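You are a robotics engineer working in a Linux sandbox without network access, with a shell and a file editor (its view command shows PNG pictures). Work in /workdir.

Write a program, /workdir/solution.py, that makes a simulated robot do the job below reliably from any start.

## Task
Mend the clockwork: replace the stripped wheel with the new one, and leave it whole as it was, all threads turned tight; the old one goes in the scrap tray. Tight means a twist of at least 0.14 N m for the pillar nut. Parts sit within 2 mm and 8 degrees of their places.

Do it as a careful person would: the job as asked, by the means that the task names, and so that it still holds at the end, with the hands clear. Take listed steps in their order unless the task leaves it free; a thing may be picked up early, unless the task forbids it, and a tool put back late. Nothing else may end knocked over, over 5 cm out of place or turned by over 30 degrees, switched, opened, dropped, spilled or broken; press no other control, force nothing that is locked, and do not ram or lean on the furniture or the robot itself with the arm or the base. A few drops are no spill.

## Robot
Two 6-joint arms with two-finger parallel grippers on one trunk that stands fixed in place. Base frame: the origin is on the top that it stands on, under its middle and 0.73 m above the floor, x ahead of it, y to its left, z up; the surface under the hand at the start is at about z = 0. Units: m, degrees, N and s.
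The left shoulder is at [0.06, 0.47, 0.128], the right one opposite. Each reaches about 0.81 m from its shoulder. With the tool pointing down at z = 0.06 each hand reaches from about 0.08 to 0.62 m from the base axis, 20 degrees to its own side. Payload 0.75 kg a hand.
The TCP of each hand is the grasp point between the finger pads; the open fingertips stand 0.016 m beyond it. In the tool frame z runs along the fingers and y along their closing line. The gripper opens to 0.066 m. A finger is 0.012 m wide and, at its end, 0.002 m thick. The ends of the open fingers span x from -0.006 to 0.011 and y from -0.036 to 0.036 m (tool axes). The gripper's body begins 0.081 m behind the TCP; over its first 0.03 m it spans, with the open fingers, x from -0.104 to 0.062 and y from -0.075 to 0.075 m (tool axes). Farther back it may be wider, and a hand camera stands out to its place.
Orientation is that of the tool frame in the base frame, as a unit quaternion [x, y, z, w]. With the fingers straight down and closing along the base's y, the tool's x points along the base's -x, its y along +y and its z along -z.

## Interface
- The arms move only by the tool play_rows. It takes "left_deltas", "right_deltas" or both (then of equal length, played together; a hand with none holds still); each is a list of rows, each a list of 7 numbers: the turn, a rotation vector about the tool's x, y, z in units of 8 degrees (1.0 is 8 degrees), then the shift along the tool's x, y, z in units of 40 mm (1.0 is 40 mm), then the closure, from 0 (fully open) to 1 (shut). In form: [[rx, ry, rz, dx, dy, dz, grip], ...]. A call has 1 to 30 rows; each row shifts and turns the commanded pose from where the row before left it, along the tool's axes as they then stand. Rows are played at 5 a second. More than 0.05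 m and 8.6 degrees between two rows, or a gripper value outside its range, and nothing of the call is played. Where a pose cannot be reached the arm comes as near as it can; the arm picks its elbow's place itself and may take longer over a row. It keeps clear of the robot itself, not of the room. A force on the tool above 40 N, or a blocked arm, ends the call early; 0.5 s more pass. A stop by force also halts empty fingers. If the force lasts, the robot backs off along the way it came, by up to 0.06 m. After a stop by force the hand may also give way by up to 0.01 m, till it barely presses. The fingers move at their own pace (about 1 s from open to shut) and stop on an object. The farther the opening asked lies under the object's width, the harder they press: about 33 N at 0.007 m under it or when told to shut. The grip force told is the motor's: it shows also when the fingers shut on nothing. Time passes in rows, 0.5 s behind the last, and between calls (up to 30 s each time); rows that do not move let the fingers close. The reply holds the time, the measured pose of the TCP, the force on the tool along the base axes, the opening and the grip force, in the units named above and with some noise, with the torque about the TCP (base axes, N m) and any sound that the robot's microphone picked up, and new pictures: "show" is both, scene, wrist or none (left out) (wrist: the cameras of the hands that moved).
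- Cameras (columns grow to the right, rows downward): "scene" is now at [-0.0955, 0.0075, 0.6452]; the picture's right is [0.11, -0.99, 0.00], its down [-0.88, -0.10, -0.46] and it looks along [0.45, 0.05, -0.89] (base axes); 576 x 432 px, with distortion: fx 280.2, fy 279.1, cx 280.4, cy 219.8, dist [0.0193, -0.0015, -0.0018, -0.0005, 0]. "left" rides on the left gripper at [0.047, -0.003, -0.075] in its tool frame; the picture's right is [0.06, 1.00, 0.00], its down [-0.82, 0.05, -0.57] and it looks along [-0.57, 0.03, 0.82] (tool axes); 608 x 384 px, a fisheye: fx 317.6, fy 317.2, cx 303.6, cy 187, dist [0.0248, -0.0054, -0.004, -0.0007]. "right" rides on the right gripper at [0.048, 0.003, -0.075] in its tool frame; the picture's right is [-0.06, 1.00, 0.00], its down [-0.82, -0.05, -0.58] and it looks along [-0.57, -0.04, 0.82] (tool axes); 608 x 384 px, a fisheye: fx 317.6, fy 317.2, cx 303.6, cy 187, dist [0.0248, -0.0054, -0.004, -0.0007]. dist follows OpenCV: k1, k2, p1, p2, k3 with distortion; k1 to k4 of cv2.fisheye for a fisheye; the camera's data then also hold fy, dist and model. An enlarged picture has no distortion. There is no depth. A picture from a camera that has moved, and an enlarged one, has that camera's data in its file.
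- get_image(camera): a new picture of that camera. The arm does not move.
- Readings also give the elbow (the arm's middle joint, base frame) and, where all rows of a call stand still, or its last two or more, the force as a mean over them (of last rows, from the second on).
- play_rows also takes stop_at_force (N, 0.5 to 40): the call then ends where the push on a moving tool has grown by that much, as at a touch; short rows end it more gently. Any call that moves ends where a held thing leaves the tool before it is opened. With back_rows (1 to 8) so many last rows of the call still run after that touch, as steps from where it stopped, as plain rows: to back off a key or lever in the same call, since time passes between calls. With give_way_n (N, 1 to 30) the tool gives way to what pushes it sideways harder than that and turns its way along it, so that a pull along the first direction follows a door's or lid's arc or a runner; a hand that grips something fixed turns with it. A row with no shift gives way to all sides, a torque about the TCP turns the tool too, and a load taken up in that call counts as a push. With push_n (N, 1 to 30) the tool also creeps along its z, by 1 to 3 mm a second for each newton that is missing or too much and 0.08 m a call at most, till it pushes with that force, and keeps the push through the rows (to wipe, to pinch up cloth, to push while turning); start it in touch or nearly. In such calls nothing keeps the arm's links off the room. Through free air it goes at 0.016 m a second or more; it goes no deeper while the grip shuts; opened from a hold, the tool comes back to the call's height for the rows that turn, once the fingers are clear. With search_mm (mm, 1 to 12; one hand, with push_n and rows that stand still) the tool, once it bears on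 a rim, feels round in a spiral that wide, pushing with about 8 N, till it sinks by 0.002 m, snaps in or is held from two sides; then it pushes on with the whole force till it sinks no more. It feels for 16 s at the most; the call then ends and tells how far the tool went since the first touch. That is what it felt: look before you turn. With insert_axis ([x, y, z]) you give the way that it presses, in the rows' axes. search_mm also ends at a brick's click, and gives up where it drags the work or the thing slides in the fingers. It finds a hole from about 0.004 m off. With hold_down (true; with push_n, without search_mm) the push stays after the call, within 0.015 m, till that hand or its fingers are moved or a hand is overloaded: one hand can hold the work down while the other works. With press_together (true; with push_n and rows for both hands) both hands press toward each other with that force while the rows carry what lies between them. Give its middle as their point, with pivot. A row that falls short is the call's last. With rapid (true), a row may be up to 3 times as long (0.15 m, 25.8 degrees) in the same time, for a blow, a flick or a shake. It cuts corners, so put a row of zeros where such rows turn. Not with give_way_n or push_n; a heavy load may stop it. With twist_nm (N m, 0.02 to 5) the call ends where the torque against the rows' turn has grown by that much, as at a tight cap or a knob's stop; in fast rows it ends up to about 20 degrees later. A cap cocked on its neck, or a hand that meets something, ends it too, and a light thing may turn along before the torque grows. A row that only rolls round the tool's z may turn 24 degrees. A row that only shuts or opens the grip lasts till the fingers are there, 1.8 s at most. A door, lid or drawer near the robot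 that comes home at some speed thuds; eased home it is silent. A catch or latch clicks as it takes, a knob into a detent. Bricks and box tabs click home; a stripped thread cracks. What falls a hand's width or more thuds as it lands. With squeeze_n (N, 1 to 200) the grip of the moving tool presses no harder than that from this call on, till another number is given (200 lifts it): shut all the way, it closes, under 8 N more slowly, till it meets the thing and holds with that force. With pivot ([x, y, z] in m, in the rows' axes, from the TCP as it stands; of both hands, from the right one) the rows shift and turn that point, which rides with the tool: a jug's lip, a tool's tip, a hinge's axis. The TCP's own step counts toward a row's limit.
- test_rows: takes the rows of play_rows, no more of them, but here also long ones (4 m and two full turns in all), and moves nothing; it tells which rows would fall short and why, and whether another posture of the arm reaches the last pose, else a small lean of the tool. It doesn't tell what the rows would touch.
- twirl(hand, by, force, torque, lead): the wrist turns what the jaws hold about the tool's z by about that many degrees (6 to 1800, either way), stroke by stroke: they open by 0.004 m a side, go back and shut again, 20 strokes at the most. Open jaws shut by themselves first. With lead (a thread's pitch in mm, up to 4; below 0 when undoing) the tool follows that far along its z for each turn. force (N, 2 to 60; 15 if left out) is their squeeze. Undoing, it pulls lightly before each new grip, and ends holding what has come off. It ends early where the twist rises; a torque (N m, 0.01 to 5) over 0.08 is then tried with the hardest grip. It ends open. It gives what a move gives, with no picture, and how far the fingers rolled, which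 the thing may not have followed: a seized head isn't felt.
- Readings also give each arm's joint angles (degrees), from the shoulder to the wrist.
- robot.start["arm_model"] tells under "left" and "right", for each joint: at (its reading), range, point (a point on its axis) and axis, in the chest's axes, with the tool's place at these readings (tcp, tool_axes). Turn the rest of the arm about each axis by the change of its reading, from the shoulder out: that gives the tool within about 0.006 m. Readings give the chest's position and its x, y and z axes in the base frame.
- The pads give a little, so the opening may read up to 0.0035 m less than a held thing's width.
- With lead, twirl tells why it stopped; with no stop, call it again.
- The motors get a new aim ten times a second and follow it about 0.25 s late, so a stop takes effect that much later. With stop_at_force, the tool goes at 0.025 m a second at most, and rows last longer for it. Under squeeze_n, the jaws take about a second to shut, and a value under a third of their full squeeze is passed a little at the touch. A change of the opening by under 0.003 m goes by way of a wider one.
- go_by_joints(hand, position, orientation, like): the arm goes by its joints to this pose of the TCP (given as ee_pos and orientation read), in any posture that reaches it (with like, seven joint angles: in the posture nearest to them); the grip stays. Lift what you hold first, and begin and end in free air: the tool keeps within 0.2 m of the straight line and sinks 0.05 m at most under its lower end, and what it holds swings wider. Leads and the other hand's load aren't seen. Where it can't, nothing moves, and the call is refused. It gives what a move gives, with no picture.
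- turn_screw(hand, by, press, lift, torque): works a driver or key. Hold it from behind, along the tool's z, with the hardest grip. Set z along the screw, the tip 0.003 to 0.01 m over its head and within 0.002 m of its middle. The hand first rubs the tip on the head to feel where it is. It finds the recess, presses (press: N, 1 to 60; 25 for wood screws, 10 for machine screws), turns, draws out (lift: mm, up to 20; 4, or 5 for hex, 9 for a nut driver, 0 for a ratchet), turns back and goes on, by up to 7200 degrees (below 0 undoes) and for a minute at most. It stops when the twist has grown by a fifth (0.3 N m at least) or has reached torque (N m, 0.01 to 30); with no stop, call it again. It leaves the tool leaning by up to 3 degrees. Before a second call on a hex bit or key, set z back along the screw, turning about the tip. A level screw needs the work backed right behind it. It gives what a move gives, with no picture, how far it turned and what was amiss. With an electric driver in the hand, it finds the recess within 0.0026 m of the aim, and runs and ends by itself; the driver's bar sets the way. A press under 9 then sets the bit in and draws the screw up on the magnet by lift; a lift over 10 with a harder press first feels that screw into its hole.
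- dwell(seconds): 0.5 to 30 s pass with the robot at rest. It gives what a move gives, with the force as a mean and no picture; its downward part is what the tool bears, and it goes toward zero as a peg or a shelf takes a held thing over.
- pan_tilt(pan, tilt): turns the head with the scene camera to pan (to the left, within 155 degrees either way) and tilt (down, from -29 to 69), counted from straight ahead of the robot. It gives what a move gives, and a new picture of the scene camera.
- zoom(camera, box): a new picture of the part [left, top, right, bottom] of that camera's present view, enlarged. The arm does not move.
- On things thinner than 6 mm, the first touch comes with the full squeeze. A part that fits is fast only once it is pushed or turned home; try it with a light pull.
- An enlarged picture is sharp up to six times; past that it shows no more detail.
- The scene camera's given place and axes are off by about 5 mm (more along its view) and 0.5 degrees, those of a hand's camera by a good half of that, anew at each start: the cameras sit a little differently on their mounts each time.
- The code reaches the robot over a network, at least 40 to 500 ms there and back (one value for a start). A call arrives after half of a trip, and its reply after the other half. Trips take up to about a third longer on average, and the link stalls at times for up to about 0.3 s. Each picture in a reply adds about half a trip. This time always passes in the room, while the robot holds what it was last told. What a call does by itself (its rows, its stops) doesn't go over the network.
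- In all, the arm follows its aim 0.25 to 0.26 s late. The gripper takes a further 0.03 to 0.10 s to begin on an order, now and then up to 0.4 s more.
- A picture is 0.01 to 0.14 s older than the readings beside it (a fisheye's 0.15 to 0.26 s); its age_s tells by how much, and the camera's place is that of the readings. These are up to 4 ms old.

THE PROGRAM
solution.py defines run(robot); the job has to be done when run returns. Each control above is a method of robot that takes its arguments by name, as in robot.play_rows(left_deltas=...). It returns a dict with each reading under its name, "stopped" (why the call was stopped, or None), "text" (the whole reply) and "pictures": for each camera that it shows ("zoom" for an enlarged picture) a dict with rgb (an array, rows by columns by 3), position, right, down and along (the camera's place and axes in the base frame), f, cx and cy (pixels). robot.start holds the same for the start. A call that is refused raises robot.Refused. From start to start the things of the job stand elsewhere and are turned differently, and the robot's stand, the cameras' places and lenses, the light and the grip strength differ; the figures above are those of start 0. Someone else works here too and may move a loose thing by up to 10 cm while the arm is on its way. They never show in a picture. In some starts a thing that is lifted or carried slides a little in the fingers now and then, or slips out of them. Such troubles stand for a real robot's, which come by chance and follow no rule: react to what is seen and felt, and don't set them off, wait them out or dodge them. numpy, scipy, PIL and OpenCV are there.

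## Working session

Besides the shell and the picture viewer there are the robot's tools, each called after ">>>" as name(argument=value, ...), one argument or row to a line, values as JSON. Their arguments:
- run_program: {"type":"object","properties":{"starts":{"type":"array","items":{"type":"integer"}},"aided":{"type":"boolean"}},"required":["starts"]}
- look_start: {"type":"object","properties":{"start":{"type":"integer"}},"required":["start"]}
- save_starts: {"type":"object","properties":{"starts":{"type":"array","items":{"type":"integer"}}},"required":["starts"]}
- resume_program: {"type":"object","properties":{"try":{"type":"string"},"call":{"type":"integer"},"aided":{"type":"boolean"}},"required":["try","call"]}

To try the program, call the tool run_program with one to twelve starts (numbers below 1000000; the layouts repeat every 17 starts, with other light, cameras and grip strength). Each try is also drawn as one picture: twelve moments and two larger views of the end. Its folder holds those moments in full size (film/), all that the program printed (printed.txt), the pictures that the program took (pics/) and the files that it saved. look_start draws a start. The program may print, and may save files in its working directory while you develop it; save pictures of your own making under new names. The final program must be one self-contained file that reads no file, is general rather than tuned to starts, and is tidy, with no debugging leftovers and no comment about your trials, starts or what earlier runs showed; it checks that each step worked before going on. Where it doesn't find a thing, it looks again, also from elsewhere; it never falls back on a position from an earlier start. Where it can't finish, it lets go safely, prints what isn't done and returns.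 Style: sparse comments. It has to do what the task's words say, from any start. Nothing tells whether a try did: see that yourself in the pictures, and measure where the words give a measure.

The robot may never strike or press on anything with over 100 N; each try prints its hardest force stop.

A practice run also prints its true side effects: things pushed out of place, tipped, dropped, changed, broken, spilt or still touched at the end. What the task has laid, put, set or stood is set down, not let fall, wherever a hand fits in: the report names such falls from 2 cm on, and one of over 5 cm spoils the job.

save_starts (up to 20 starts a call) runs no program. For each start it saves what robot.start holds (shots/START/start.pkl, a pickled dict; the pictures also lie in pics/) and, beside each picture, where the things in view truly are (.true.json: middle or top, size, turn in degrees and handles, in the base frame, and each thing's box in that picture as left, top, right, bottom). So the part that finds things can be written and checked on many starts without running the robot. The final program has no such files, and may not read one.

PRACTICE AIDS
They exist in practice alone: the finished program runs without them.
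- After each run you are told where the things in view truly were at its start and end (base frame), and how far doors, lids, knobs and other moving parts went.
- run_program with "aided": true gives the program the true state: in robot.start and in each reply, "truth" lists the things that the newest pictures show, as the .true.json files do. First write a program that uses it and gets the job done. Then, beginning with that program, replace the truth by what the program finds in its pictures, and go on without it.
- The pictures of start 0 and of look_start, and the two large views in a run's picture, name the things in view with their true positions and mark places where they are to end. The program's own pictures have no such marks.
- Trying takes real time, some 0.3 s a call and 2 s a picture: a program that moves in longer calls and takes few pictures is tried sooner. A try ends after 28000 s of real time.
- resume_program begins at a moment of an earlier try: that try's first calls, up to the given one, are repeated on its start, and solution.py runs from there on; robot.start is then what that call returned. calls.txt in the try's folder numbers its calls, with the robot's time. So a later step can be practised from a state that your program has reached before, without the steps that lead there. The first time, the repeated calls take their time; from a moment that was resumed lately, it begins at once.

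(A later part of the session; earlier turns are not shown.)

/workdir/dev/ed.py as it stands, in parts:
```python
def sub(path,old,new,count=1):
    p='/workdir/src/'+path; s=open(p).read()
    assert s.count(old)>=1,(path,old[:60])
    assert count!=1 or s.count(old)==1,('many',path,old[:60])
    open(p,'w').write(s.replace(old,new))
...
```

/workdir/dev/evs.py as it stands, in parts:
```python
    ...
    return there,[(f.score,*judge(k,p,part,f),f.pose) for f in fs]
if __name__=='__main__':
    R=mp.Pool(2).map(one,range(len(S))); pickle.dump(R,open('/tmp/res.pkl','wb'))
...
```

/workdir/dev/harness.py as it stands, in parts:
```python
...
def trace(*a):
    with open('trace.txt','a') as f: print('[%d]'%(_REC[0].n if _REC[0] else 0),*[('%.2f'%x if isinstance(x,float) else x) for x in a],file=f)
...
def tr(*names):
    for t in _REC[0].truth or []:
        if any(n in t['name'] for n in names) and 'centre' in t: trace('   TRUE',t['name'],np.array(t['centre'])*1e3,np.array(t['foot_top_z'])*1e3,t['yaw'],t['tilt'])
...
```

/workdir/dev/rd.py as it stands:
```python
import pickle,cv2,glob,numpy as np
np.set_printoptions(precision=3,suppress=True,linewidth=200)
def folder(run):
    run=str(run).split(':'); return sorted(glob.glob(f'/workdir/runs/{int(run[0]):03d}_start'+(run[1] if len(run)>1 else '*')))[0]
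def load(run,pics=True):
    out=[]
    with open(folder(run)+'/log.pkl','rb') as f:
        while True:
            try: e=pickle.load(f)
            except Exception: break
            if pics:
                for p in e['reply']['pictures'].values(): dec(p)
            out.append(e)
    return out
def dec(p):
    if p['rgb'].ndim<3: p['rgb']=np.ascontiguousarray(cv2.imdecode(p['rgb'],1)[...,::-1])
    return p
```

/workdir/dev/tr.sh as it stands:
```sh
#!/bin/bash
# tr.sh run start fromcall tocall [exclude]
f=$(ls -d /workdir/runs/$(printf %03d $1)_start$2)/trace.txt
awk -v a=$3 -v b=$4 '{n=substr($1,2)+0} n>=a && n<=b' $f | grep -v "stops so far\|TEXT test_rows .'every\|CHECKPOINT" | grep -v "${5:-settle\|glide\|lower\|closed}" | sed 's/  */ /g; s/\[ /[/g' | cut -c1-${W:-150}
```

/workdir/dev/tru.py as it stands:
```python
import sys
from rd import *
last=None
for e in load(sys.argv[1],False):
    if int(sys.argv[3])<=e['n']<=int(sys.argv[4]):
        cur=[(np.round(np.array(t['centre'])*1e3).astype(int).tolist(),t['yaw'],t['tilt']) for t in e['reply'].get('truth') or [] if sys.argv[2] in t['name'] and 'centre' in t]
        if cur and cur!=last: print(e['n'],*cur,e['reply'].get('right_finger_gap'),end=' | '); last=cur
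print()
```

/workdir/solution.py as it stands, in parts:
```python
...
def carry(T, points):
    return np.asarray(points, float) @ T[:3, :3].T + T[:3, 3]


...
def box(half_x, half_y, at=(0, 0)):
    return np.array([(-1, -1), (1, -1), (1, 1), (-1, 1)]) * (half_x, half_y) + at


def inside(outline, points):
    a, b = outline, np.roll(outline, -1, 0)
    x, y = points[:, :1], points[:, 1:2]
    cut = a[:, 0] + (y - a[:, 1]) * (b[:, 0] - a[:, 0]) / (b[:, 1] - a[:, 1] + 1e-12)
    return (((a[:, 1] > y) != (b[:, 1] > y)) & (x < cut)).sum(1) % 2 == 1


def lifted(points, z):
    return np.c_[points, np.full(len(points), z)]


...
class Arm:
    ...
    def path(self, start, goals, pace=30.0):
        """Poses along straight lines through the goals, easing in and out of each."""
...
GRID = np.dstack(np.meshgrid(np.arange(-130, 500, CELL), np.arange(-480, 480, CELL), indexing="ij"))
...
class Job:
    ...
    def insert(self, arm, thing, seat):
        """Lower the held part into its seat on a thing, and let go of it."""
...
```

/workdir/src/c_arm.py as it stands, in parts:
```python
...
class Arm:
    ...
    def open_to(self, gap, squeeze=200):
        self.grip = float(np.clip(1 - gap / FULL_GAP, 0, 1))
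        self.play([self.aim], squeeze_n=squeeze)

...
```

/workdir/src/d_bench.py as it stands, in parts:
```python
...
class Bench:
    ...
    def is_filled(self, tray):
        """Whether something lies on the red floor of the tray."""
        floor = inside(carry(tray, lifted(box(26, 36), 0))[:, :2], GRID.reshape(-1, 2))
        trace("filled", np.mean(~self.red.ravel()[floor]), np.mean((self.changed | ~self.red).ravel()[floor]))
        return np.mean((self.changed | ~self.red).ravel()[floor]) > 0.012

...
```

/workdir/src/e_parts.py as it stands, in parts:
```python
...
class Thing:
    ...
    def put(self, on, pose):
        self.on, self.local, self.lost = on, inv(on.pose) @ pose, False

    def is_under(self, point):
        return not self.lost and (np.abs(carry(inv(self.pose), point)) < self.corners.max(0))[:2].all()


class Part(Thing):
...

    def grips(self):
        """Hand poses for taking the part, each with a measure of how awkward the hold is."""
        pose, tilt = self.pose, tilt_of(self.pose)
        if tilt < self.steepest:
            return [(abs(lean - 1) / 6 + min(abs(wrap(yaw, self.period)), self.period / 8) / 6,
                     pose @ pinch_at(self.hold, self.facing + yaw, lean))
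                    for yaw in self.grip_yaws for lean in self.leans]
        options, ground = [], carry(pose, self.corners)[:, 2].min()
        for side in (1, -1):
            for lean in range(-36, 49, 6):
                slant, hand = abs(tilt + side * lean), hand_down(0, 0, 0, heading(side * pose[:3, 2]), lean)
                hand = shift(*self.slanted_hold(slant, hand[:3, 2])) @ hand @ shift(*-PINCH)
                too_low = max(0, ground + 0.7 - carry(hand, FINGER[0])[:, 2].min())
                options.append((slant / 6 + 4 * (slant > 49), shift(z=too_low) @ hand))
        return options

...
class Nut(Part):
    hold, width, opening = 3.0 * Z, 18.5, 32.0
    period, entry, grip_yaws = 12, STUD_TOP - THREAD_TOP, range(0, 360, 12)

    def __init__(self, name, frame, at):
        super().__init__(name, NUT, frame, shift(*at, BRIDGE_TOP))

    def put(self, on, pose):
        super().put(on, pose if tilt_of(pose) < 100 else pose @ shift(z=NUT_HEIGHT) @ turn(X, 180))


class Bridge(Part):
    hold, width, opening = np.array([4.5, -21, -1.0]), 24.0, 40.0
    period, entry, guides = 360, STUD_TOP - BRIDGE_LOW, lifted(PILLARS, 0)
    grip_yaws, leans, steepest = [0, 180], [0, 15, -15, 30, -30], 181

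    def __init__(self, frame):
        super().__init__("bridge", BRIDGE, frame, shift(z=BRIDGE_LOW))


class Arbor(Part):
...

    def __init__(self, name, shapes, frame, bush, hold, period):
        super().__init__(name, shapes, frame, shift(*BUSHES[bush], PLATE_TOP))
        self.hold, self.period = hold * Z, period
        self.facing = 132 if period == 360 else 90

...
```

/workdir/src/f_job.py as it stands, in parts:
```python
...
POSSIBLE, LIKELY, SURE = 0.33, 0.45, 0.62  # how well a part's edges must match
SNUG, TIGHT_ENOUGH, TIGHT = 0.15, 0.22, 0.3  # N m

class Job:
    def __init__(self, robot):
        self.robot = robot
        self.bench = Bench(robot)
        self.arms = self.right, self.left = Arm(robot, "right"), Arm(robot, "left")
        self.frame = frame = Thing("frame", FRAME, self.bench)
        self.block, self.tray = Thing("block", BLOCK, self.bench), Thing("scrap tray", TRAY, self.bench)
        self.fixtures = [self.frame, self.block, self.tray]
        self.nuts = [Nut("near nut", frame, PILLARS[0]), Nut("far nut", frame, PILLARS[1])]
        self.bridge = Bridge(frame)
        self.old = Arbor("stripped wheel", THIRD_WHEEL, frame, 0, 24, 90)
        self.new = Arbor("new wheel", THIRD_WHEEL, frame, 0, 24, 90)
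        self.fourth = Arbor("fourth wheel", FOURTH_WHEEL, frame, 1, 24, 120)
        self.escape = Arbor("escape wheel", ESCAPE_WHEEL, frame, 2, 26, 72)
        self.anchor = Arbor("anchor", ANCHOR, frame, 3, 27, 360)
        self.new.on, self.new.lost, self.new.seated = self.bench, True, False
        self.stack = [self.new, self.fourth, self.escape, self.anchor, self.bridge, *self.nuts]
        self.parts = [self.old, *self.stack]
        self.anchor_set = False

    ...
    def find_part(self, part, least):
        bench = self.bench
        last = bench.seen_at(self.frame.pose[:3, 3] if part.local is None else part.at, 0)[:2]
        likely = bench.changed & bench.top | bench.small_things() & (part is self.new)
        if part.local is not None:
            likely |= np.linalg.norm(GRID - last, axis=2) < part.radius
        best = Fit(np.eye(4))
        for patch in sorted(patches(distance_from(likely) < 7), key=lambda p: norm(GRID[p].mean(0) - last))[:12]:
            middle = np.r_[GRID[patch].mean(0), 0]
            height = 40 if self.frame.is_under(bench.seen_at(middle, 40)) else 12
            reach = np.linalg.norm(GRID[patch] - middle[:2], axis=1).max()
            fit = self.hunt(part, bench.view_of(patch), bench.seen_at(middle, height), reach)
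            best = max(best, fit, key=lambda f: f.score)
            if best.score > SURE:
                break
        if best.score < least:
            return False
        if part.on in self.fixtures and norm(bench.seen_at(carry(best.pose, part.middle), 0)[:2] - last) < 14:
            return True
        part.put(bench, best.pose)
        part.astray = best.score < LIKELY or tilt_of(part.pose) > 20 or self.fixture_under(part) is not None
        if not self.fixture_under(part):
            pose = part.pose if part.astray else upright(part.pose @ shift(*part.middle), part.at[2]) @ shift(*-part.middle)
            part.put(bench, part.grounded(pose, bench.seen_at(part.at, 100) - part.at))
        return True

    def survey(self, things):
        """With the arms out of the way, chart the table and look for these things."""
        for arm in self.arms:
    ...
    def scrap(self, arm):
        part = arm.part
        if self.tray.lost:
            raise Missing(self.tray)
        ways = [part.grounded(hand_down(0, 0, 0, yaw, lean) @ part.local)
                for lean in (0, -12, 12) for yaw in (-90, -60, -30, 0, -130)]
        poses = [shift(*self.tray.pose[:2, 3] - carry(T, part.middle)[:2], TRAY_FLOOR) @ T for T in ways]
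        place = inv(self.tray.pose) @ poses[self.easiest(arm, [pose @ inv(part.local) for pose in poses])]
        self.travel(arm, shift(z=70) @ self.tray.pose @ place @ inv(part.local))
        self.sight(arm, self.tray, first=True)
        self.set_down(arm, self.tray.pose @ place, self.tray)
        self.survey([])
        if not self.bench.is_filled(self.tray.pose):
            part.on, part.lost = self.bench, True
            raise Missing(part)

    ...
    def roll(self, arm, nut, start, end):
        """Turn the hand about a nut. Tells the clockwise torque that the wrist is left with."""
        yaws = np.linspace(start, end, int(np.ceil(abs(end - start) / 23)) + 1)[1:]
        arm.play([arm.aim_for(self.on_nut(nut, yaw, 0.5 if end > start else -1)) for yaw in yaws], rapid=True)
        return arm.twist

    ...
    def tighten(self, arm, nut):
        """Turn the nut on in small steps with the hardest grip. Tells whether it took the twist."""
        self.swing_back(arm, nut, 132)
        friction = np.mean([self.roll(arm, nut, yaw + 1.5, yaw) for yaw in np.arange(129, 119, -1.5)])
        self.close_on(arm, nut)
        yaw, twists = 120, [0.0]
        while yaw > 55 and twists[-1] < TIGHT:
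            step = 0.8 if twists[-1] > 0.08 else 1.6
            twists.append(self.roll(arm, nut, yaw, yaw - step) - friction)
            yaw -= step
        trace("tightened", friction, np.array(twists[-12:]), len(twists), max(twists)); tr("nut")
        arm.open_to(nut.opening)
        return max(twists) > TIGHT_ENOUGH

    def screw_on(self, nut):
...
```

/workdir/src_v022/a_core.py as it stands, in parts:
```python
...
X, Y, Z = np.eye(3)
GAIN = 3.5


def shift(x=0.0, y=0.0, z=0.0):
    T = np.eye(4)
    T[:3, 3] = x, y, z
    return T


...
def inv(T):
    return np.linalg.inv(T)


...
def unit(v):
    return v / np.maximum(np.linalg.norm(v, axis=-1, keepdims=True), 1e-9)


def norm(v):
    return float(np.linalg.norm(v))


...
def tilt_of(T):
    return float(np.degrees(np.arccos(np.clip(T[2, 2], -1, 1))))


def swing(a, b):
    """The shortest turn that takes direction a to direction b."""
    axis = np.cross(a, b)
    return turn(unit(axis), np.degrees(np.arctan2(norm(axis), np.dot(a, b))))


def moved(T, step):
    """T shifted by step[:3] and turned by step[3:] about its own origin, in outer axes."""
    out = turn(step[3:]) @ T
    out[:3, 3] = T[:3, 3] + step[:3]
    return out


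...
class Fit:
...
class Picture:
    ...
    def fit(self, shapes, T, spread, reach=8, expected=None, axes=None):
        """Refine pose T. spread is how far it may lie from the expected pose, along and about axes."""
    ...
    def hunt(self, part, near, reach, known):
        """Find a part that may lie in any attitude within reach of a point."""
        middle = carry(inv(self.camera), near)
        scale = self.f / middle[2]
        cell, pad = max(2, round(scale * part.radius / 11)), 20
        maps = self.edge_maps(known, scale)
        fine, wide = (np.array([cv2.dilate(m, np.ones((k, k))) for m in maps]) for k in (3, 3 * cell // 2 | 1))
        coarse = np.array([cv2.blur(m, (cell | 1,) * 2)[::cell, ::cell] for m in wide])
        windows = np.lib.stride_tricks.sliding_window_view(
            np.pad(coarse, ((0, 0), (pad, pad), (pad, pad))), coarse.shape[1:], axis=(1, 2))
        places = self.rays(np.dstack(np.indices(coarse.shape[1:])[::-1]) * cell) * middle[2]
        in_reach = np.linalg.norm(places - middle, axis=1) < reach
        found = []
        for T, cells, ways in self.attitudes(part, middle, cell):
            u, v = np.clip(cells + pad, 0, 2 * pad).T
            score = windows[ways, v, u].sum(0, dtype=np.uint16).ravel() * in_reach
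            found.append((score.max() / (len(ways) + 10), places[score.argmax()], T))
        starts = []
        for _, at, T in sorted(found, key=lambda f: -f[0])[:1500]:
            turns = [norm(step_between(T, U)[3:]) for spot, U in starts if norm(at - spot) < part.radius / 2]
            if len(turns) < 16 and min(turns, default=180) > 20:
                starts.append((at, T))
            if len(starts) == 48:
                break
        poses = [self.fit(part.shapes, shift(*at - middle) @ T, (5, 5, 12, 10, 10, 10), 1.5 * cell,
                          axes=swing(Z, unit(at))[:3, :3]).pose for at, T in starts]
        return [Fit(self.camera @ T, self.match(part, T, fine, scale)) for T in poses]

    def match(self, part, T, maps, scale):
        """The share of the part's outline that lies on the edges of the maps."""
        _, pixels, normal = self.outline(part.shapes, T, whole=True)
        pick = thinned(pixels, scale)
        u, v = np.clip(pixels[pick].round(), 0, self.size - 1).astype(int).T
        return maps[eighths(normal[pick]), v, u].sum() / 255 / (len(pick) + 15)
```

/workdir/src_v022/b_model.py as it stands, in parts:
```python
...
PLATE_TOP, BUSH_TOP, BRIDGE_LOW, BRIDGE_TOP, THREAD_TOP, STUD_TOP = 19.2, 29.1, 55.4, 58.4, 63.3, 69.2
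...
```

View /workdir/runs/023_start43/film.png

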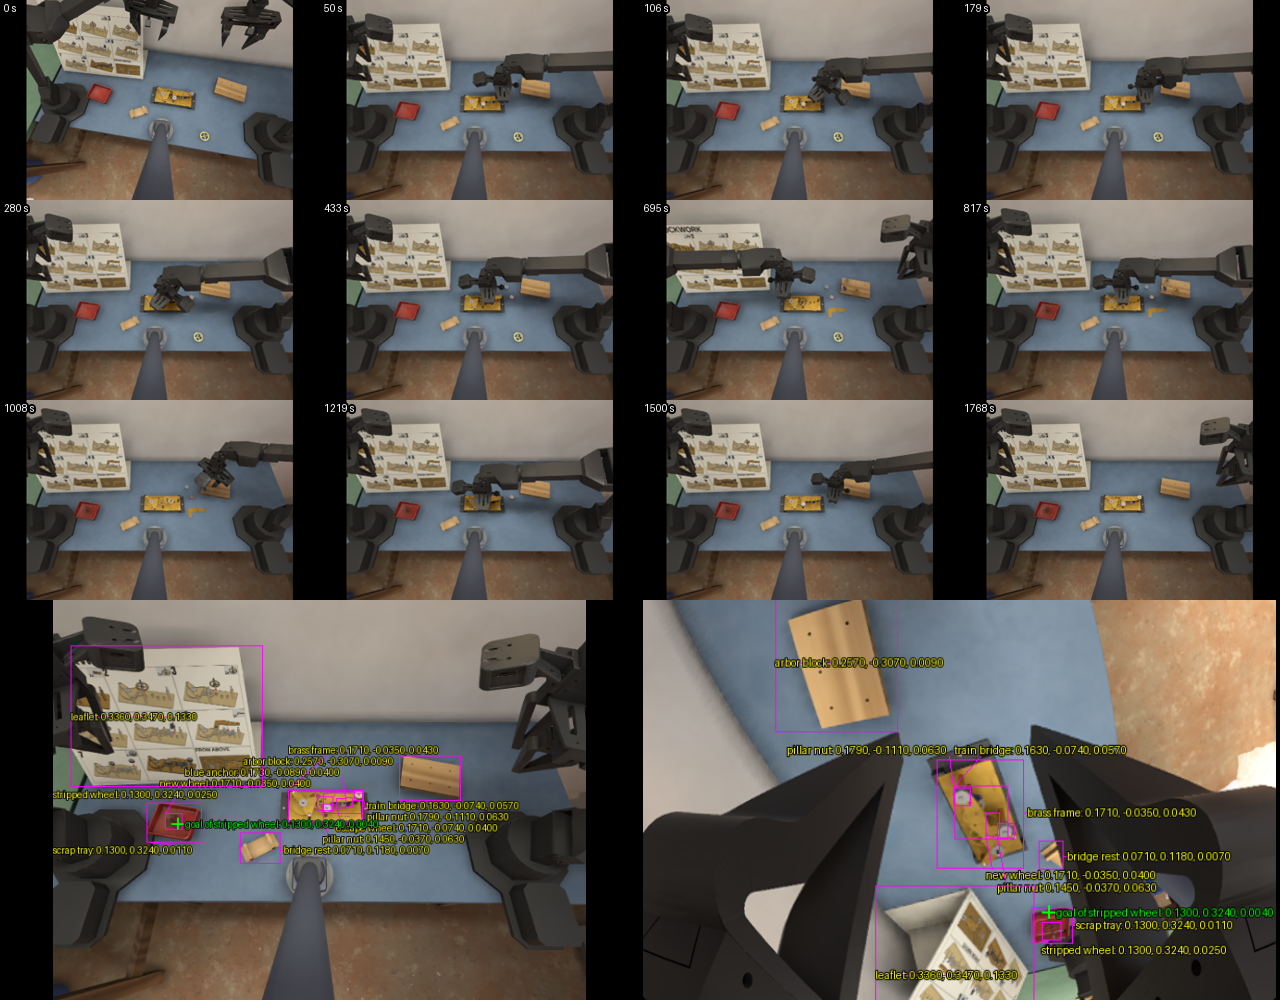

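```bash
cd /workdir/dev && W=140 ./tr.sh 23 43 602 618; python3 tru.py 23:43 "train bridge" 230 640; cat > tg.py <<'EOF'
# tg.py run:start : the tightening stages
import sys,re; from rd import *
for run in sys.argv[1:]:
    L={e['n']:e for e in load(run,False)}
    for l in open(folder(run)+'/trace.txt'):
        if 'tightened' in l:
            n=int(l.split()[0][1:-1]); k=int(l.split()[-2]); R=[L[i]['reply'] for i in range(n-k-6,n+1)]
            print(run,n)
            print(' tw ',*['%d'%round(100*r['right_wrist_torque'][2]) for r in R])
            print(' gap',*['%d'%round(1e4*r['right_finger_gap']-180) for r in R[7:]])
            print(' j7 ',*['%.1f'%(r['right_joint angles'][6]-R[6]['right_joint angles'][6]) for r in R[7:][:30]])
            print(' fx ',*['%d'%r['right_ft_force'][0] for r in R[:37]])
EOF
python3 tg.py 23:43 23:41
```

```text
[602] fix 0.67 [-0.09 -0.11 0.09 0.12 0.11 0.02]
[602] see anchor 0.76 [-0.15 0.04 -0.27 -0.64 -0.15 0.48] [176.27 -87.47 18.93] 0.66 0.29
[602] off [-0.15 0.04 -0.27] 0.66 0.48
[602] === STEP 18 put_back bridge
[603] easiest 0 [143.33 -178.64 14.95] 89.68 0.44 12.22
[606] see bridge 0.06 [15.14 15.46 0.47 -0.01 0.21 1.19] [154.04 -145.86 0.3 ] 0.53 0.87
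[606] TROUBLE the bridge is not where it should be
[606] TRUE new wheel [171. -35. 40.] [19. 61.] 179.00 0
[606] TRUE fourth wheel [180. -56. 40.] [19. 61.] -90.00 1
[606] TRUE escape wheel [171. -74. 40.] [19. 61.] -90.00 1
[606] TRUE blue anchor [173. -89. 40.] [19. 61.] -90.00 1
[606] TRUE train bridge [75. -207. 2.] [0. 3.] -99.00 0
[606] TRUE pillar nut [268. -163. 5.] [0. 9.] -84.00 0
[606] TRUE pillar nut [208. -184. 5.] [0. 9.] -128.00 0
[606] TRUE stripped wheel [130. 324. 25.] [4. 45.] -90.00 0
[606] TRUE arbor block [257. -307. 9.] [0. 18.] -102.00 0
[606] TRUE scrap tray [130. 324. 11.] [0. 22.] -100.00 0
[611] oblong frame 0.72 [173.79 -29.58 -0.56] -0.24 0.28
[612] oblong block 0.89 [258.6 -301.52 1.81] -12.66 0.31
[613] oblong scrap tray 0.60 [137.64 333.62 -6.76] -10.02 1.89
[614] hunt bridge [131.5 -192.22 12. ] 0.82 [78.91 -203.82 -6.37] 1.71 116.13
[614] === STEP 19 put_back bridge
[615] easiest 0 [92.62 -182.44 15. ] 80.36 0.00 11.80
[618] see bridge 0.84 [-0.44 1.32 0.11 0. 0.02 0.27] [90.65 -163.21 0.11] 0.02 -9.37
230 ([128, -204, 59], -90.0, 1) 0.0244 | 232 ([128, -207, 43], -90.0, 1) 0.0244 | 233 ([128, -206, 27], -90.0, 1) 0.0244 | 234 ([129, -206, 13], -90.0, 0) 0.0244 | 235 ([128, -207, 8], -90.0, 1) 0.0244 | 236 ([129, -206, 6], -90.0, 1) 0.0244 | 237 ([129, -206, 4], -90.0, 1) 0.0244 | 239 ([129, -206, 4], -91.0, 1) 0.0244 | 240 ([129, -206, 2], -91.0, 0) 0.0405 | 605 ([75, -207, 2], -99.0, 0) 0.0398 | 630 ([76, -207, 2], -100.0, 0) 0.0242 | 631 ([75, -207, 16], -100.0, 0) 0.0242 | 632 ([75, -208, 35], -100.0, 0) 0.0242 | 633 ([75, -208, 36], -100.0, 0) None | 635 ([161, -75, 90], -90.0, 0) 0.0242 | 637 ([163, -75, 80], -90.0, 1) 0.0242 | 639 ([162, -73, 77], -90.0, 0) 0.0242 | 640 ([163, -73, 76], -90.0, 0) 0.0242 | 
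23:43 848
 tw  12 14 9 11 11 13 13 11 11 10 9 8 2 4 13 17 24 31 25 33 30 31 33 38 32 32 36 35 37 35 36 33 31 31 32 24 29 27 26 31 29 29 25 27 27 26 26 26 29 25 26 23 23 24 22 25 19 17 21 20 16 19 14 13 10 7 9 9 4 9
 gap 8 6 5 3 2 1 -1 -1 -2 -2 -2 -2 -1 -1 -1 -1 -1 -1 -1 1 1 1 1 1 2 2 3 3 3 5 5 6 6 8 8 8 8 8 8 9 9 9 9 9 10 10 10 10 10 10 10 9 9 9 8 8 8 6 3 3 1 -1 -1
 j7  0.4 1.8 3.2 4.8 6.6 8.2 9.6 11.3 12.5 14.1 15.2 15.7 16.7 17.2 18.2 18.7 19.8 20.4 21.3 22.2 22.6 23.4 24.4 24.9 25.8 26.6 27.6 28.6 29.0 29.8
 fx  1 0 0 0 0 0 0 0 1 0 0 2 -1 0 0 0 1 0 1 0 1 0 0 0 0 1 1 0 0 0 0 0 0 0 1 1 0
23:43 1025
 tw  15 6 11 14 11 13 6 13 8 11 9 13 19 21 16 31 27 28 31 30 29 33 30 32 27 27 36 36 34 32 37 34 40 36 36 35 31 30 34 36 34 33 33 39 32 29 27 30 32 33 29 28 30 29 30 28 25 29 24 21 27 21 21 23 17 17 24 14 19 11 17 16 13 3 12 5
 gap 3 3 1 1 -1 -2 -2 -2 -2 -2 -2 -2 -2 -2 -2 -2 -1 -1 -1 -1 -1 -1 -1 -1 -1 1 1 1 1 1 2 3 3 3 3 5 5 6 6 8 8 8 8 8 8 9 9 9 9 9 10 10 10 10 10 10 10 10 10 9 8 8 8 6 5 3 2 1 -1
 j7  0.0 1.1 2.7 4.5 5.8 7.3 8.3 9.4 10.5 11.3 12.2 13.0 13.8 14.1 15.3 16.2 16.6 17.4 18.3 18.9 19.7 20.3 21.4 22.0 22.6 23.6 24.3 25.4 26.1 26.6
 fx  1 0 0 -1 0 -1 0 0 0 0 0 0 0 0 0 1 0 0 1 0 -1 2 0 0 2 0 1 0 1 0 2 0 0 0 0 0 0
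23:41 872
 tw  12 13 11 9 8 10 7 12 35 37 34 39 34 39 39 36 43
 gap 2 2 2 2 2 2 2 2 2 2
 j7  0.1 1.2 2.0 2.8 3.5 4.3 4.9 5.6 6.4 7.1
 fx  -1 0 -2 0 -1 0 0 0 -1 2 -1 2 -2 1 1 -1 2
23:41 1002
 tw  9 9 8 10 5 13 8 15 35 31 35 30 36 29 40
 gap -2 -2 -2 -2 -2 -2 -2 -2
 j7  0.2 1.0 1.8 2.4 3.7 4.2 4.9 5.6
 fx  -2 -1 -2 -2 -1 -3 -1 -3 -1 -2 0 -2 1 -2 0
```

```bash
cd /workdir/dev && python3 - <<'EOF'
from rd import *
import glob
for r in ['21:28','21:31','21:35','21:36','22:37','22:38','22:39','22:45','23:40','23:41','23:42','23:43']:
    L=load(r,False)
    g=[e['reply']['right_grip_force'] for e in L if 0.017<e['reply'].get('right_finger_gap',0)<0.020]
    sounds=set(l for e in L for l in e['reply']['text'].split('\n') if 'sound' in l or 'heard' in l or 'crack' in l)
    print(r,np.percentile(g,[10,50,80,95]),list(sounds)[:3])
EOF
W=150 ./tr.sh 23 41 388 425 "glide\|closed\|TRUE\|see arbor"; W=150 ./tr.sh 23 41 700 750 "glide\|closed"
```

```text
21:28 [32.7  33.05 33.3  33.4 ] []
21:31 [ 0.  31.6 32.1 32.4] []
21:35 [ 0.  24.7 25.1 25.4] []
21:36 [ 0.  17.9 33.  33.3] []
22:37 [ 0.  30.7 31.1 31.3] []
22:38 [ 0.   0.1 29.7 30.3] ['heard: thud']
22:39 [ 0.   0.1 33.  33.4] []
22:45 [ 0.   0.1 32.9 33.3] []
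23:40 [ 0.  32.6 33.1 33.3] []
23:41 [ 0.  19.6 33.1 33.4] []
23:42 [ 0.   26.45 32.1  32.4 ] []
23:43 [ 0.  22.8 23.2 23.4] []
[388] held fourth wheel 0.64 [0.06 0.02 0. -0.05 0.09 -0.42] 0.64 [0.08 0.04 0.23 -0.11 0.34 -0.48] 3.60
[388] === STEP 11 put_away fourth wheel
[389] easiest 1 [10.15 -167.85 44.37] 89.49 0.10 41.19
[391] held fourth wheel 0.72 [0.15 -0.02 -0.04 -0.03 0.08 0.24] 0.72 [0.2 -0.01 -0.1 -0.06 0.13 0.27] 3.60
[391] see block 0.86 [-0.48 -0.33 -0.5 -0.02 0.11 0.1 ] [33.77 -168.9 -1.07] 0.12 -175.27
[391] settle [-3.59 -3.69 -46. -2.21 -0.19 -0.36] 5.14 [0.12 -0.94 -0.34 -0.02 -0.07 0.02] 2.00
[392] settle [-0.28 1.44 -45.2 0.15 0.25 0.35] 1.47 [0.08 -0.94 -0.4 0.02 -0.1 -0.1 ] -1.10
[393] settle [0.25 -1.19 -31.17 0.02 0.18 0.11] 1.21 [0.08 -0.97 -0.24 0.04 -0.23 -0.19] 3.10
[394] settle [0.18 -0.47 -16.76 0.12 0.19 -0.13] 0.50 [0.08 -0.99 -0.12 0.06 -0.37 -0.22] 3.70
[395] settle [0.28 -0.42 -4.63 0.15 0.12 -0.27] 0.50 [0.08 -1.03 -0.02 0.06 -0.48 -0.17] 4.60
[396] settle [-0.01 -0.6 -1.16 -0.66 0.08 0.07] 0.60 [0.08 -1.03 -0.02 0.07 -0.44 -0.25] 1.10
[397] held fourth wheel 0.67 [-0.13 0.02 0.1 -0.05 -0.1 0.28] 0.68 [-0.14 0.04 0.24 -0.1 0.01 0.26] 3.60
[397] see block 0.72 [0.09 0.49 0.82 -0.04 0.11 0.01] [33.85 -168.41 -0.25] 0.19 -175.26
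[397] settle [0.11 -0.25 -6.2 -0.8 0.13 0.37] 0.27 [0.08 -1.03 -0.02 0.07 -0.44 -0.25] 1.10
[398] settle [0.34 -2.21 -2.14 -0.8 0.27 0.16] 2.23 [0.08 -0.96 -0.02 0.09 -0.34 -0.36] 2.60
[399] settle [-0.04 -0.84 -0.75 -0.39 0.34 0.16] 0.84 [0.08 -0.9 -0.02 0.09 -0.27 -0.39] 1.90
[400] settle [-0.05 -0.74 -0.65 -0.39 0.34 0.16] 0.74 [0.08 -0.86 -0.02 0.11 -0.22 -0.45] 2.60
[401] settle [-0.27 0.81 -0.46 0.02 0.42 0.17] 0.86 [0.08 -0.83 -0.02 0.12 -0.3 -0.51] 2.00
[402] settle [0.88 -0.93 -0.31 -0.45 0.11 -0.58] 1.29 [0.08 -0.83 -0.02 0.06 -0.19 -0.3 ] -0.20
[403] settle [0.17 0.9 -0.23 -0.05 0.19 -0.24] 0.92 [0.08 -0.83 -0.02 -0.01 -0.23 -0.16] -0.10
[404] settle [0.16 -0.63 0.04 -0.39 0.34 0.07] 0.65 [0.08 -0.83 -0.02 0.04 -0.19 -0.25] -0.70
[405] settle [-0.49 0.94 0.02 -0.07 0.5 0.07] 1.06 [0.08 -0.83 -0.02 0.07 -0.24 -0.29] 0.10
[406] settle [0.43 -0.67 -0.05 -0.46 0.26 -0.18] 0.80 [0.08 -0.83 -0.02 0.04 -0.19 -0.22] -0.90
[407] settle [-0.04 0.93 0.36 -0.14 0.25 -0.17] 0.93 [0.08 -0.83 -0.02 -0.01 -0.2 -0.11] -0.20
[408] lower [-0.32 1.49 -10.18 -0.21 0.33 -0.29] 2.50 2.36 2.90
[409] lower [-0.2 1.7 -9.18 -0.37 0.31 -0.38] 2.50 1.00 11.60
[410] lower [-0.2 1.51 -9.18 -0.37 0.3 -0.38] 2.50 0.00 8.90
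[410] inserted fourth wheel 9.18
[412] held fourth wheel 0.67 [-0. 0.05 0.03 -0.07 0.03 -0.54] 0.67 [-0. 0.07 0.01 -0.14 0.01 -0.54] 3.60
[412] see block 0.70 [0.14 0.06 0.4 -0.07 0.02 -0.14] [33.99 -168.35 0.15] 0.20 -175.40
[412] settle [-1.42 4.56 0.74 0.23 0.6 -0.93] 4.77 [0.08 -0.78 -0.08 -0.01 -0.19 -0.12] -6.30
[413] settle [-0.42 2.22 0.46 -0.35 0.36 -0.37] 2.26 [0.08 -0.78 -0.13 -0. -0.26 -0.01] -2.00
[414] settle [0.38 0.02 0.38 -0.84 0.2 -0.06] 0.38 [0.08 -0.78 -0.13 -0.02 -0.28 0.01] 0.20
[415] lower [0.51 0.01 -10.24 -0.91 0.1 -0.16] 2.50 2.28 3.40
[416] lower [0.24 -0.22 -7.46 -0.99 0.16 -0.12] 2.50 2.78 3.70
[417] lower [0.21 -0.09 -5.17 -0.99 0.15 -0.14] 2.50 2.28 2.90
[418] lower [0.16 -0.16 -2.99 -0.98 0.13 -0.17] 2.50 2.19 3.90
[419] lower [0.14 0.27 -0.61 -0.98 0.11 -0.2 ] 2.50 2.38 2.70
[420] lower [0.38 -0.23 0.69 -1.14 0.1 -0.21] 2.50 1.30 9.40
[421] lower [0.39 -0.31 0.69 -1.13 0.11 -0.21] 2.50 -0.00 10.40
[421] inserted fourth wheel -0.69
[425] see block 0.80 [-0.2 0.24 -0.01 0.05 0.11 0.01] [33.79 -168.11 0.14] 0.31 -175.38
[425] see fourth wheel 0.57 [-0.38 -0.05 -0.01 0.18 0.17 -0.04] [9.53 -170.1 8.26] 0.52 -0.05
[425] === STEP 12 take_off stripped wheel
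[700] settle [0.48 1.37 1.11 0.17 0.1 0.16] 1.53 [0.05 -1.18 -0.33 0.24 -0.26 -0.25] -1.50
[701] settle [0.22 0.86 1.06 0.02 0.09 -0.01] 0.89 [0.05 -1.18 -0.33 0.24 -0.34 -0.25] -1.20
[702] held bridge 0.56 [0.01 0.01 -0.05 0.01 -0.08 -0.03] 0.56 [0.01 0.01 -0.06 0.02 -0.1 -0.03] 24.00
[702] fix 0.71 [-0.04 -0. -0. 0. -0.12 0.01]
[702] settle [0.22 0.88 -4.9 -0.06 0.22 -0.05] 0.93 [0.05 -1.18 -0.33 0.24 -0.34 -0.25] -1.20
[703] settle [-0.09 -1.51 -0.68 -0.39 0.22 -0.01] 1.52 [0.05 -1.16 -0.33 0.24 -0.21 -0.25] 1.40
[704] settle [0.41 0.88 1.06 0.5 -0.03 -0.07] 1.02 [0.05 -1.23 -0.33 0.2 -0.33 -0.21] 0.40
[705] settle [0.44 0.72 1.02 0.34 -0.04 0.01] 0.85 [0.05 -1.24 -0.33 0.17 -0.33 -0.21] -2.50
[706] settle [0.35 0.61 0.82 0.34 -0.03 0.01] 0.71 [0.05 -1.28 -0.33 0.15 -0.4 -0.21] -2.70
[707] settle [0.35 0.41 0.62 0.34 -0.03 0.01] 0.55 [0.05 -1.33 -0.33 0.14 -0.46 -0.21] -2.40
[708] lower [0.12 -1.04 -14.66 -0.21 0.06 -0.43] 2.50 1.52 2.50
[709] lower [-0.41 -1.36 -13.74 -0.29 0.14 -0.44] 2.50 0.92 -0.70
[710] lower [-0.34 -0.87 -12.07 -0.21 0.06 -0.62] 2.50 1.67 2.80
[711] lower [-0.24 -0.96 -11.27 -0.21 0.05 -0.63] 2.50 0.80 1.70
[712] lower [-0.16 -0.97 -10.52 -0.29 0.13 -0.65] 2.50 0.75 2.20
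[713] lower [-0.16 -0.97 -10.12 -0.29 0.13 -0.65] 2.50 0.40 2.20
[714] lower [0.04 -0.96 -9.23 -0.29 0.13 -0.66] 3.50 0.90 2.50
[715] lower [0.04 -1. -8.87 -0.45 0.13 -0.67] 2.50 0.35 2.30
[716] lower [-0.05 -0.24 -3.52 -0.44 0.13 -0.74] 3.50 5.36 5.00
[717] lower [-0.04 -0.2 -3.29 -0.76 0.13 -0.77] 2.50 0.23 5.30
[718] lower [-0.13 -0.34 -3.01 -0.93 0.14 -0.77] 3.50 0.28 11.80
[718] inserted bridge 3.01
[718] TRUE train bridge [163. 26. 63.] [54. 73.] -89.00 9
[718] TRUE bridge rest [55. 163. 7.] [0. 14.] -121.00 0
[721] held bridge 0.21 [-0.08 -0.08 -0.44 0.02 -0.06 0.3 ] 0.56 [0.52 0.08 3.49 -0.26 10.4 0.06] 24.20
[721] fix 0.69 [-0.12 -0.12 -0.4 -0.03 -0.04 0.06]
[721] settle [-0.41 -0.24 -1.66 9.9 -0.1 -0.35] 1.10 [0.05 -1.37 0.12 0.14 -0.74 -0.14] -4.60
[722] settle [0.35 0.46 4.31 0.15 -0.35 -0.84] 1.15 [0.06 -1.46 0.03 0.16 -0.59 -0.19] -0.10
[723] settle [-0.92 0.56 3.71 0.13 -0.07 -0.17] 1.15 [0.06 -1.57 0.03 0.21 -0.59 -0.14] -3.70
[724] settle [-0.65 -0.97 1.02 -0.52 -0.06 -0.09] 1.22 [0.06 -1.59 0.03 0.25 -0.46 -0.12] -1.50
[725] settle [1.02 0.32 0.67 -0.13 -0.49 0.22] 1.22 [0.06 -1.59 -0.01 0.18 -0.45 -0.16] -3.30
[726] settle [-0. 1.54 0.68 0.21 -0.16 0. ] 1.54 [0.06 -1.59 -0.05 0.23 -0.52 -0.19] -2.80
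[727] settle [-0.19 0.85 0.26 -0.03 -0.07 0.01] 0.88 [0.06 -1.59 -0.05 0.28 -0.57 -0.21] -1.40
[728] settle [-0.26 0.43 0.17 -0.11 -0.15 0. ] 0.50 [0.06 -1.59 -0.05 0.29 -0.63 -0.21] -2.10
[729] lower [0.22 -0.58 -14.67 -0.53 -0.07 0.05] 2.50 1.96 0.50
[730] lower [-0.45 -0.85 -12.22 -0.77 0.01 0.03] 2.50 2.45 3.60
[731] lower [-0.36 -0.8 -11.94 -1.01 0.1 -0.06] 2.50 0.28 5.30
[731] inserted bridge 11.94
[731] TRUE train bridge [164. 26. 69.] [67. 71.] -90.00 1
[731] TRUE bridge rest [55. 163. 7.] [0. 14.] -121.00 0
[734] held bridge 0.56 [0.03 -0. 0.57 -0.1 1.19 -0.04] 0.57 [0.04 -0.01 0.61 -0.25 1.3 -0. ] 24.20
[734] fix 0.70 [0.06 -0.14 0.1 0.12 0.09 -0.1 ]
[734] settle [-0.94 -0.65 -0.48 0.6 -0.06 0.46] 1.46 [0.05 -1.55 -0.1 0.29 -0.53 -0.21] -5.20
[735] settle [0.56 -1.47 -1.3 0.3 -0.48 -0.06] 1.58 [0.05 -1.55 -0.1 0.18 -0.43 -0.14] 0.00
[736] settle [0.33 -0.08 -0.34 0.71 -0.42 0.02] 0.35 [0.05 -1.55 -0.05 0.15 -0.5 -0.15] 0.20
[737] lower [-0.4 0.64 -14.5 0.62 -0.52 0.07] 2.50 2.63 1.40
[738] lower [-0.36 0.09 -14.37 0.46 -0.51 0.06] 2.50 0.14 1.00
[739] lower [0.34 -0.75 -12.96 0.14 -0.5 -0.13] 3.50 1.40 2.70
[740] lower [-0.14 -0.48 -10.36 0.22 -0.25 -0.3 ] 2.50 2.60 1.90
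[741] lower [0. -0.64 -9.42 -0.01 -0.33 -0.33] 2.50 0.94 2.80
[742] lower [0.03 -0.84 -8.23 -0.01 -0.33 -0.34] 2.50 1.19 2.40
[743] lower [-0.04 -1.13 -6.54 -0.01 -0.33 -0.35] 2.50 1.69 2.80
[744] lower [0.06 -0.64 -3.96 -0.01 -0.35 -0.22] 2.50 2.58 2.10
[745] lower [0.52 -0.28 -1.51 -0.19 -0.37 -0.18] 2.50 2.45 2.30
[746] lower [0.07 -0.4 -0.2 -0.17 -0.34 -0.43] 2.50 1.31 3.70
[747] lower [0.21 -1.06 -0.07 -0.49 -0.17 -0.6 ] 2.50 0.12 6.90
[747] inserted bridge 0.07
[747] TRUE train bridge [163. 26. 57.] [55. 59.] -89.00 1
[747] TRUE bridge rest [55. 163. 7.] [0. 14.] -121.00 0
```

```bash
cd /workdir/dev && cat > st.py <<'EOF'
# overshoot of small settles, and final aside at the end of fine settles
import sys,re; from rd import *
for run in sys.argv[1:]:
    rows=[]
    for l in open(folder(run)+'/trace.txt'):
        if ' settle ' in l:
            n=int(l.split()[0][1:-1]); m=np.array(l.split('[')[2].split(']')[0].split(),float); rows.append((n,m))
        elif 'TEXT' not in l: rows.append(None)
    A=[];B=[];z=None
    for a,b in zip(rows,rows[1:]):
        if a and b and b[0]==a[0]+1 and .5<np.linalg.norm(a[1][:2])<2.2 and abs(a[1][2])<1.2:
            d=np.linalg.norm(a[1][:2]); u=a[1][:2]/d
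            rev=z and z[0]==a[0]-1 and (z[1][:2]-a[1][:2])@u<0
            (A if rev else B).append((d,-b[1][:2]@u))
        z=a
    f=lambda A:'n %d cmd %.2f over %.2f +- %.2f'%(len(A),*np.mean(A,0),np.std(A,0)[1]) if A else '-'
    print(run,'settles',sum(r is not None for r in rows),'| reversing',f(A),'| same way',f(B))
EOF
python3 st.py 21:31 21:35 21:36 22:37 22:38 22:39 22:45 23:40 23:41 23:42 23:43
```

```text
21:31 settles 313 | reversing n 32 cmd 1.14 over -0.03 +- 0.61 | same way n 16 cmd 1.43 over 0.46 +- 0.82
21:35 settles 318 | reversing n 34 cmd 1.10 over 0.07 +- 0.67 | same way n 14 cmd 1.35 over -0.02 +- 0.76
21:36 settles 529 | reversing n 37 cmd 1.17 over -0.36 +- 0.68 | same way n 24 cmd 1.19 over -0.18 +- 0.78
22:37 settles 200 | reversing n 5 cmd 1.32 over 0.13 +- 0.70 | same way n 2 cmd 1.22 over -0.12 +- 0.02
22:38 settles 309 | reversing n 7 cmd 1.25 over -0.44 +- 0.55 | same way -
22:39 settles 324 | reversing n 10 cmd 1.27 over -0.26 +- 0.68 | same way n 5 cmd 1.36 over 0.08 +- 0.60
22:45 settles 396 | reversing n 15 cmd 1.30 over -0.13 +- 0.81 | same way n 2 cmd 1.37 over 0.17 +- 0.33
23:40 settles 402 | reversing n 38 cmd 1.23 over -0.19 +- 0.85 | same way n 13 cmd 1.18 over -0.24 +- 0.79
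23:41 settles 415 | reversing n 38 cmd 1.06 over 0.21 +- 0.77 | same way n 11 cmd 1.07 over -0.25 +- 0.60
23:42 settles 340 | reversing n 21 cmd 1.18 over -0.02 +- 0.65 | same way n 4 cmd 0.91 over 0.71 +- 0.74
23:43 settles 344 | reversing n 34 cmd 1.20 over 0.33 +- 0.69 | same way n 8 cmd 1.28 over 0.16 +- 0.45
```

```bash
cd /workdir/dev && cat views.py; cat > /tmp/t.py <<'EOF'
import sys; sys.path.insert(0,'/workdir/dev')
import glob,pickle,os
os.chdir('/tmp/rp')
g={}; exec(open('/workdir/solution.py').read(),g); globals().update(g)
for run in ['022_start37','022_start38','022_start39','022_start45','023_start40']:
    out=[]
    for f in sorted(glob.glob('/workdir/runs/%s/cp_*.pkl'%run),key=lambda f:int(f.split('_')[-1][:-4])):
        e=pickle.load(open(f,'rb')); e=(e[0],'Job',*e[2:]); j=g['_dec'](e,{})
        b=j.bench; floor=inside(carry(j.tray.pose, lifted(box(26, 36), 0))[:, :2], GRID.reshape(-1, 2))
        v='%.2f/%.2f'%(np.mean(~b.red.ravel()[floor]),np.mean(b.changed.ravel()[floor]))
        if not out or out[-1][1]!=v: out.append((f.split('_')[-1][:-4],v))
    print(run,out)
EOF
python3 /tmp/t.py
```

```text
from ba import *
for _f in sorted(glob.glob('/workdir/src/[b-y]_*.py')): exec(open(_f).read())
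trace=print
def getpic(e):
    tag,pose,mount,gap=e['note'][:4]
    pic=Picture(dec(e['reply']['pictures']['zoom']))
    finger = np.array([(9, 0, 16), (-1.3, 0, 16), (9, 1.5, 16), (-12.5, 0, -50), (19, 13, -25),(0, 40, -50), (19, 35, -40)]) + Y * gap / 2
    for side in (1, -1): pic.cover(carry(inv(mount), finger * (1, side, 1)))
    pic.camera=pose@mount; pic.mount=mount; pic.n=e['n']; pic.gap=gap; pic.truth=e['reply'].get('truth')
    return pic
def pics(run,*want):
    return [getpic(e) for e in load(run,False) if isinstance(e['note'],tuple) and (e['note'][0] in want or e['n'] in want)]
022_start37 [('18', '0.00/0.00')]
022_start38 [('16', '0.00/0.00'), ('844', '0.00/0.50'), ('897', '0.01/0.52'), ('950', '0.01/0.48'), ('994', '0.01/0.51'), ('1023', '0.01/0.53')]
022_start39 [('16', '0.00/0.00')]
022_start45 [('17', '0.00/0.00')]
023_start40 [('17', '0.00/0.00'), ('449', '0.02/0.56')]
```

```bash
cd /workdir/dev && cat > /tmp/p4.py <<'EOF'
import sys; sys.path.insert(0,'/workdir/dev')
from ed import *
sub('f_job.py','SNUG, TIGHT_ENOUGH, TIGHT = 0.15, 0.22, 0.3','SNUG, TIGHT_ENOUGH, TIGHT = 0.15, 0.18, 0.3')
sub('f_job.py','''        yaw, twists = 120, [0.0]
        while yaw > 55 and twists[-1] < TIGHT:
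            step = 0.8 if twists[-1] > 0.08 else 1.6
            twists.append(self.roll(arm, nut, yaw, yaw - step) - friction)
            yaw -= step
        trace("tightened", friction, np.array(twists[-12:]), len(twists), max(twists)); tr("nut")
        arm.open_to(nut.opening)
        return max(twists) > TIGHT_ENOUGH
''','''        yaw, twists, held = 120, [0.0] * 5, 0.0
        while yaw > 55 and held < TIGHT and (held < TIGHT_ENOUGH or twists[-1] > held - 0.08):
            step = 0.8 if twists[-1] > 0.08 else 1.6
            twists.append(self.roll(arm, nut, yaw, yaw - step) - friction)
            yaw, held = yaw - step, max(held, np.mean(twists[-5:]))
        trace("tightened", friction, np.array(twists[-12:]), len(twists) - 4, held); tr("nut")
        arm.open_to(nut.opening)
        return held > TIGHT_ENOUGH
''')
sub('f_job.py','0.15, 0.18, 0.3 ','0.15, 0.18, 0.26 ')
sub('f_job.py','''        self.survey([])
        if not self.bench.is_filled(self.tray.pose):
            part.on, part.lost = self.bench, True
''','''        pose = part.pose
        self.survey([self.tray])
        if not (self.tray.is_under(carry(pose, part.middle)) and self.bench.is_filled(self.tray.pose)):
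            part.put(self.bench, pose)
            part.lost = True
''')
sub('a_core.py','''        poses = [self.fit(part.shapes, shift(*at - middle) @ T, (5, 5, 12, 10, 10, 10), 1.5 * cell,
                          axes=swing(Z, unit(at))[:3, :3]).pose for at, T in starts]
        return [Fit(self.camera @ T, self.match(part, T, fine, scale)) for T in poses]
''','''        fits = []
        for at, T in starts:
            axes = swing(Z, unit(at))[:3, :3]
            T = self.fit(part.shapes, shift(*at - middle) @ T, (5, 5, 12, 10, 10, 10), 1.5 * cell, axes=axes).pose
            fits.append(Fit(self.camera @ T, self.match(part, T, fine, scale)))
            T = inv(self.camera) @ part.at_rest(self.camera @ T)
            T = self.fit(part.shapes, T, (5, 5, 12, 1, 1, 1), 1.5 * cell, axes=axes).pose
            fits.append(Fit(self.camera @ T, self.match(part, T, fine, scale) * BONUS))
        return fits
''')
sub('a_core.py','GAIN = 3.5','GAIN = 3.5\nBONUS = 1.0')
sub('e_parts.py','''    def grips(self):''','''    def at_rest(self, T):
        """The nearest pose in which the part could lie on a level face."""
        tip = min((tilt - tilt_of(T) for tilt in self.resting_tilts), key=abs)
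        return moved(T @ shift(*self.middle), np.r_[0, 0, 0, tip * unit(np.cross(Z, T[:3, 2]))]) @ shift(*-self.middle)

    def grips(self):''')
sub('e_parts.py','''    period, entry, grip_yaws = 12, STUD_TOP - THREAD_TOP, range(0, 360, 12)
''','''    period, entry, grip_yaws, resting_tilts = 12, STUD_TOP - THREAD_TOP, range(0, 360, 12), (0, 90, 180)
''')
sub('e_parts.py','''    grip_yaws, leans, steepest = [0, 180], [0, 15, -15, 30, -30], 181
''','''    grip_yaws, leans, steepest, resting_tilts = [0, 180], [0, 15, -15, 30, -30], 181, (0, 180)
''')
sub('e_parts.py','bush, hold, period):','bush, hold, period, resting_tilts):')
sub('e_parts.py','self.hold, self.period = hold * Z, period','self.hold, self.period, self.resting_tilts = hold * Z, period, resting_tilts')
sub('f_job.py','frame, 0, 24, 90)','frame, 0, 24, 90, (0, 37, 125))',0)
sub('f_job.py','frame, 1, 24, 120)','frame, 1, 24, 120, (0, 48, 123))')
sub('f_job.py','frame, 2, 26, 72)','frame, 2, 26, 72, (0, 60, 120))')
sub('f_job.py','frame, 3, 27, 360)','frame, 3, 27, 360, (0, 80, 90))')
EOF
python3 /tmp/p4.py; sed -i 's/fs=sorted(p.hunt(part,k\[.near.\],k\[.reach.\],known),key=lambda f:-f.score)/fs=p.hunt(part,k["near"],k["reach"],known)/' evs.py; python3 - <<'EOF'
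s=open('/workdir/dev/evs.py').read()
a=s.index("if __name__")
s=s[:a]+'''def report(R,bonus,full=True):
    R=[(t,sorted([(r[0]*(bonus if k%2 else 1),*r[1:]) for k,r in enumerate(fs)],key=lambda r:-r[0])) for t,fs in R]
    for head in (True,False):
        bad=0
        for kind in ('nut','bridge','anchor','wheel'):
            I=[i for i,k in enumerate(S) if k['head']==head and kind in k['part']]
            lim=22 if head else 16
            out=[]
            for i in I:
                if R[i][0]:
                    b=R[i][1][0]; good=[r for r in R[i][1] if r[1]<lim and abs(r[2])<9]
                    out.append('%.2f'%b[0] if good and good[0] is b else '#%d:%.2f(%s|%s)'%(i,b[0],'t%+d'%b[2] if b[1]<lim else 'far','%.2f'%good[0][0] if good else '-')); bad+=out[-1][0]=='#'
            if full: print(' ',kind,'false',sorted([round(R[i][1][0][0],2) for i in I if not R[i][0]])[-4:],'true',*out)
        print('HEAD' if head else 'HAND',bonus,'bad',bad)
if __name__=='__main__':
    if len(sys.argv)<2: pickle.dump(mp.Pool(2).map(one,range(len(S))),open('/tmp/res.pkl','wb'))
    R=pickle.load(open('/tmp/res.pkl','rb'))
    for b in (0,1,1.05,1.1,1.15,1.25): report(R,b,b==1.1)
'''
open('/workdir/dev/evs.py','w').write(s)
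EOF
time python3 evs.py
```

```text
HEAD 0 bad 14
HAND 0 bad 17
HEAD 1 bad 11
HAND 1 bad 11
HEAD 1.05 bad 8
HAND 1.05 bad 6
  nut false [0.24, 0.26, 0.35, 0.5] true 0.61 0.66 0.56 0.72 0.72 0.72 0.65 0.66 0.64 #108:0.53(t+27|0.48) 0.67 0.78 0.75
  bridge false [] true 0.80 0.66 0.77 0.62
  anchor false [0.25, 0.25, 0.34, 0.36] true 0.73 0.69 0.66 0.51 0.49 0.46 0.64 0.73 0.71 0.74 0.72 0.63 0.67 0.73 0.67
  wheel false [0.36, 0.42, 0.42, 0.43] true 0.64 0.65 #29:0.46(t-45|0.41) #31:0.44(t+60|0.32) 0.73 0.77 0.75 0.57 #85:0.38(t+20|0.17) 0.51 0.52 0.65 0.65 0.50 0.86 0.63 #133:0.55(t+38|0.48) 0.65 0.70 0.68 0.62 0.65
HEAD 1.1 bad 5
  nut false [] true 0.57 0.63 0.53 #17:0.29(far|0.17) 0.62 0.65 0.54 0.55 0.65 0.62 0.69 0.70 0.58 0.73 0.59 0.62 0.60 0.76 0.76
  bridge false [] true 0.87 0.73 0.69 0.78 0.68
  anchor false [] true 0.75 0.70 0.47 0.69 0.57 0.60 0.57 0.53 0.59 0.56 0.71 0.67 #126:0.65(t-13|0.64) 0.63
  wheel false [] true 0.80 0.74 0.62 #32:0.44(t+59|0.41) 0.31 #84:0.50(t+13|0.49) #86:0.35(t-10|0.26) 0.53 0.69 0.76 0.76 0.69 0.64 0.45 0.65 0.73 0.67 0.68 0.61
HAND 1.1 bad 5
HEAD 1.15 bad 5
HAND 1.15 bad 5
HEAD 1.25 bad 5
HAND 1.25 bad 5
real	3m29.915s
user	6m26.171s
sys	0m1.438s
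```

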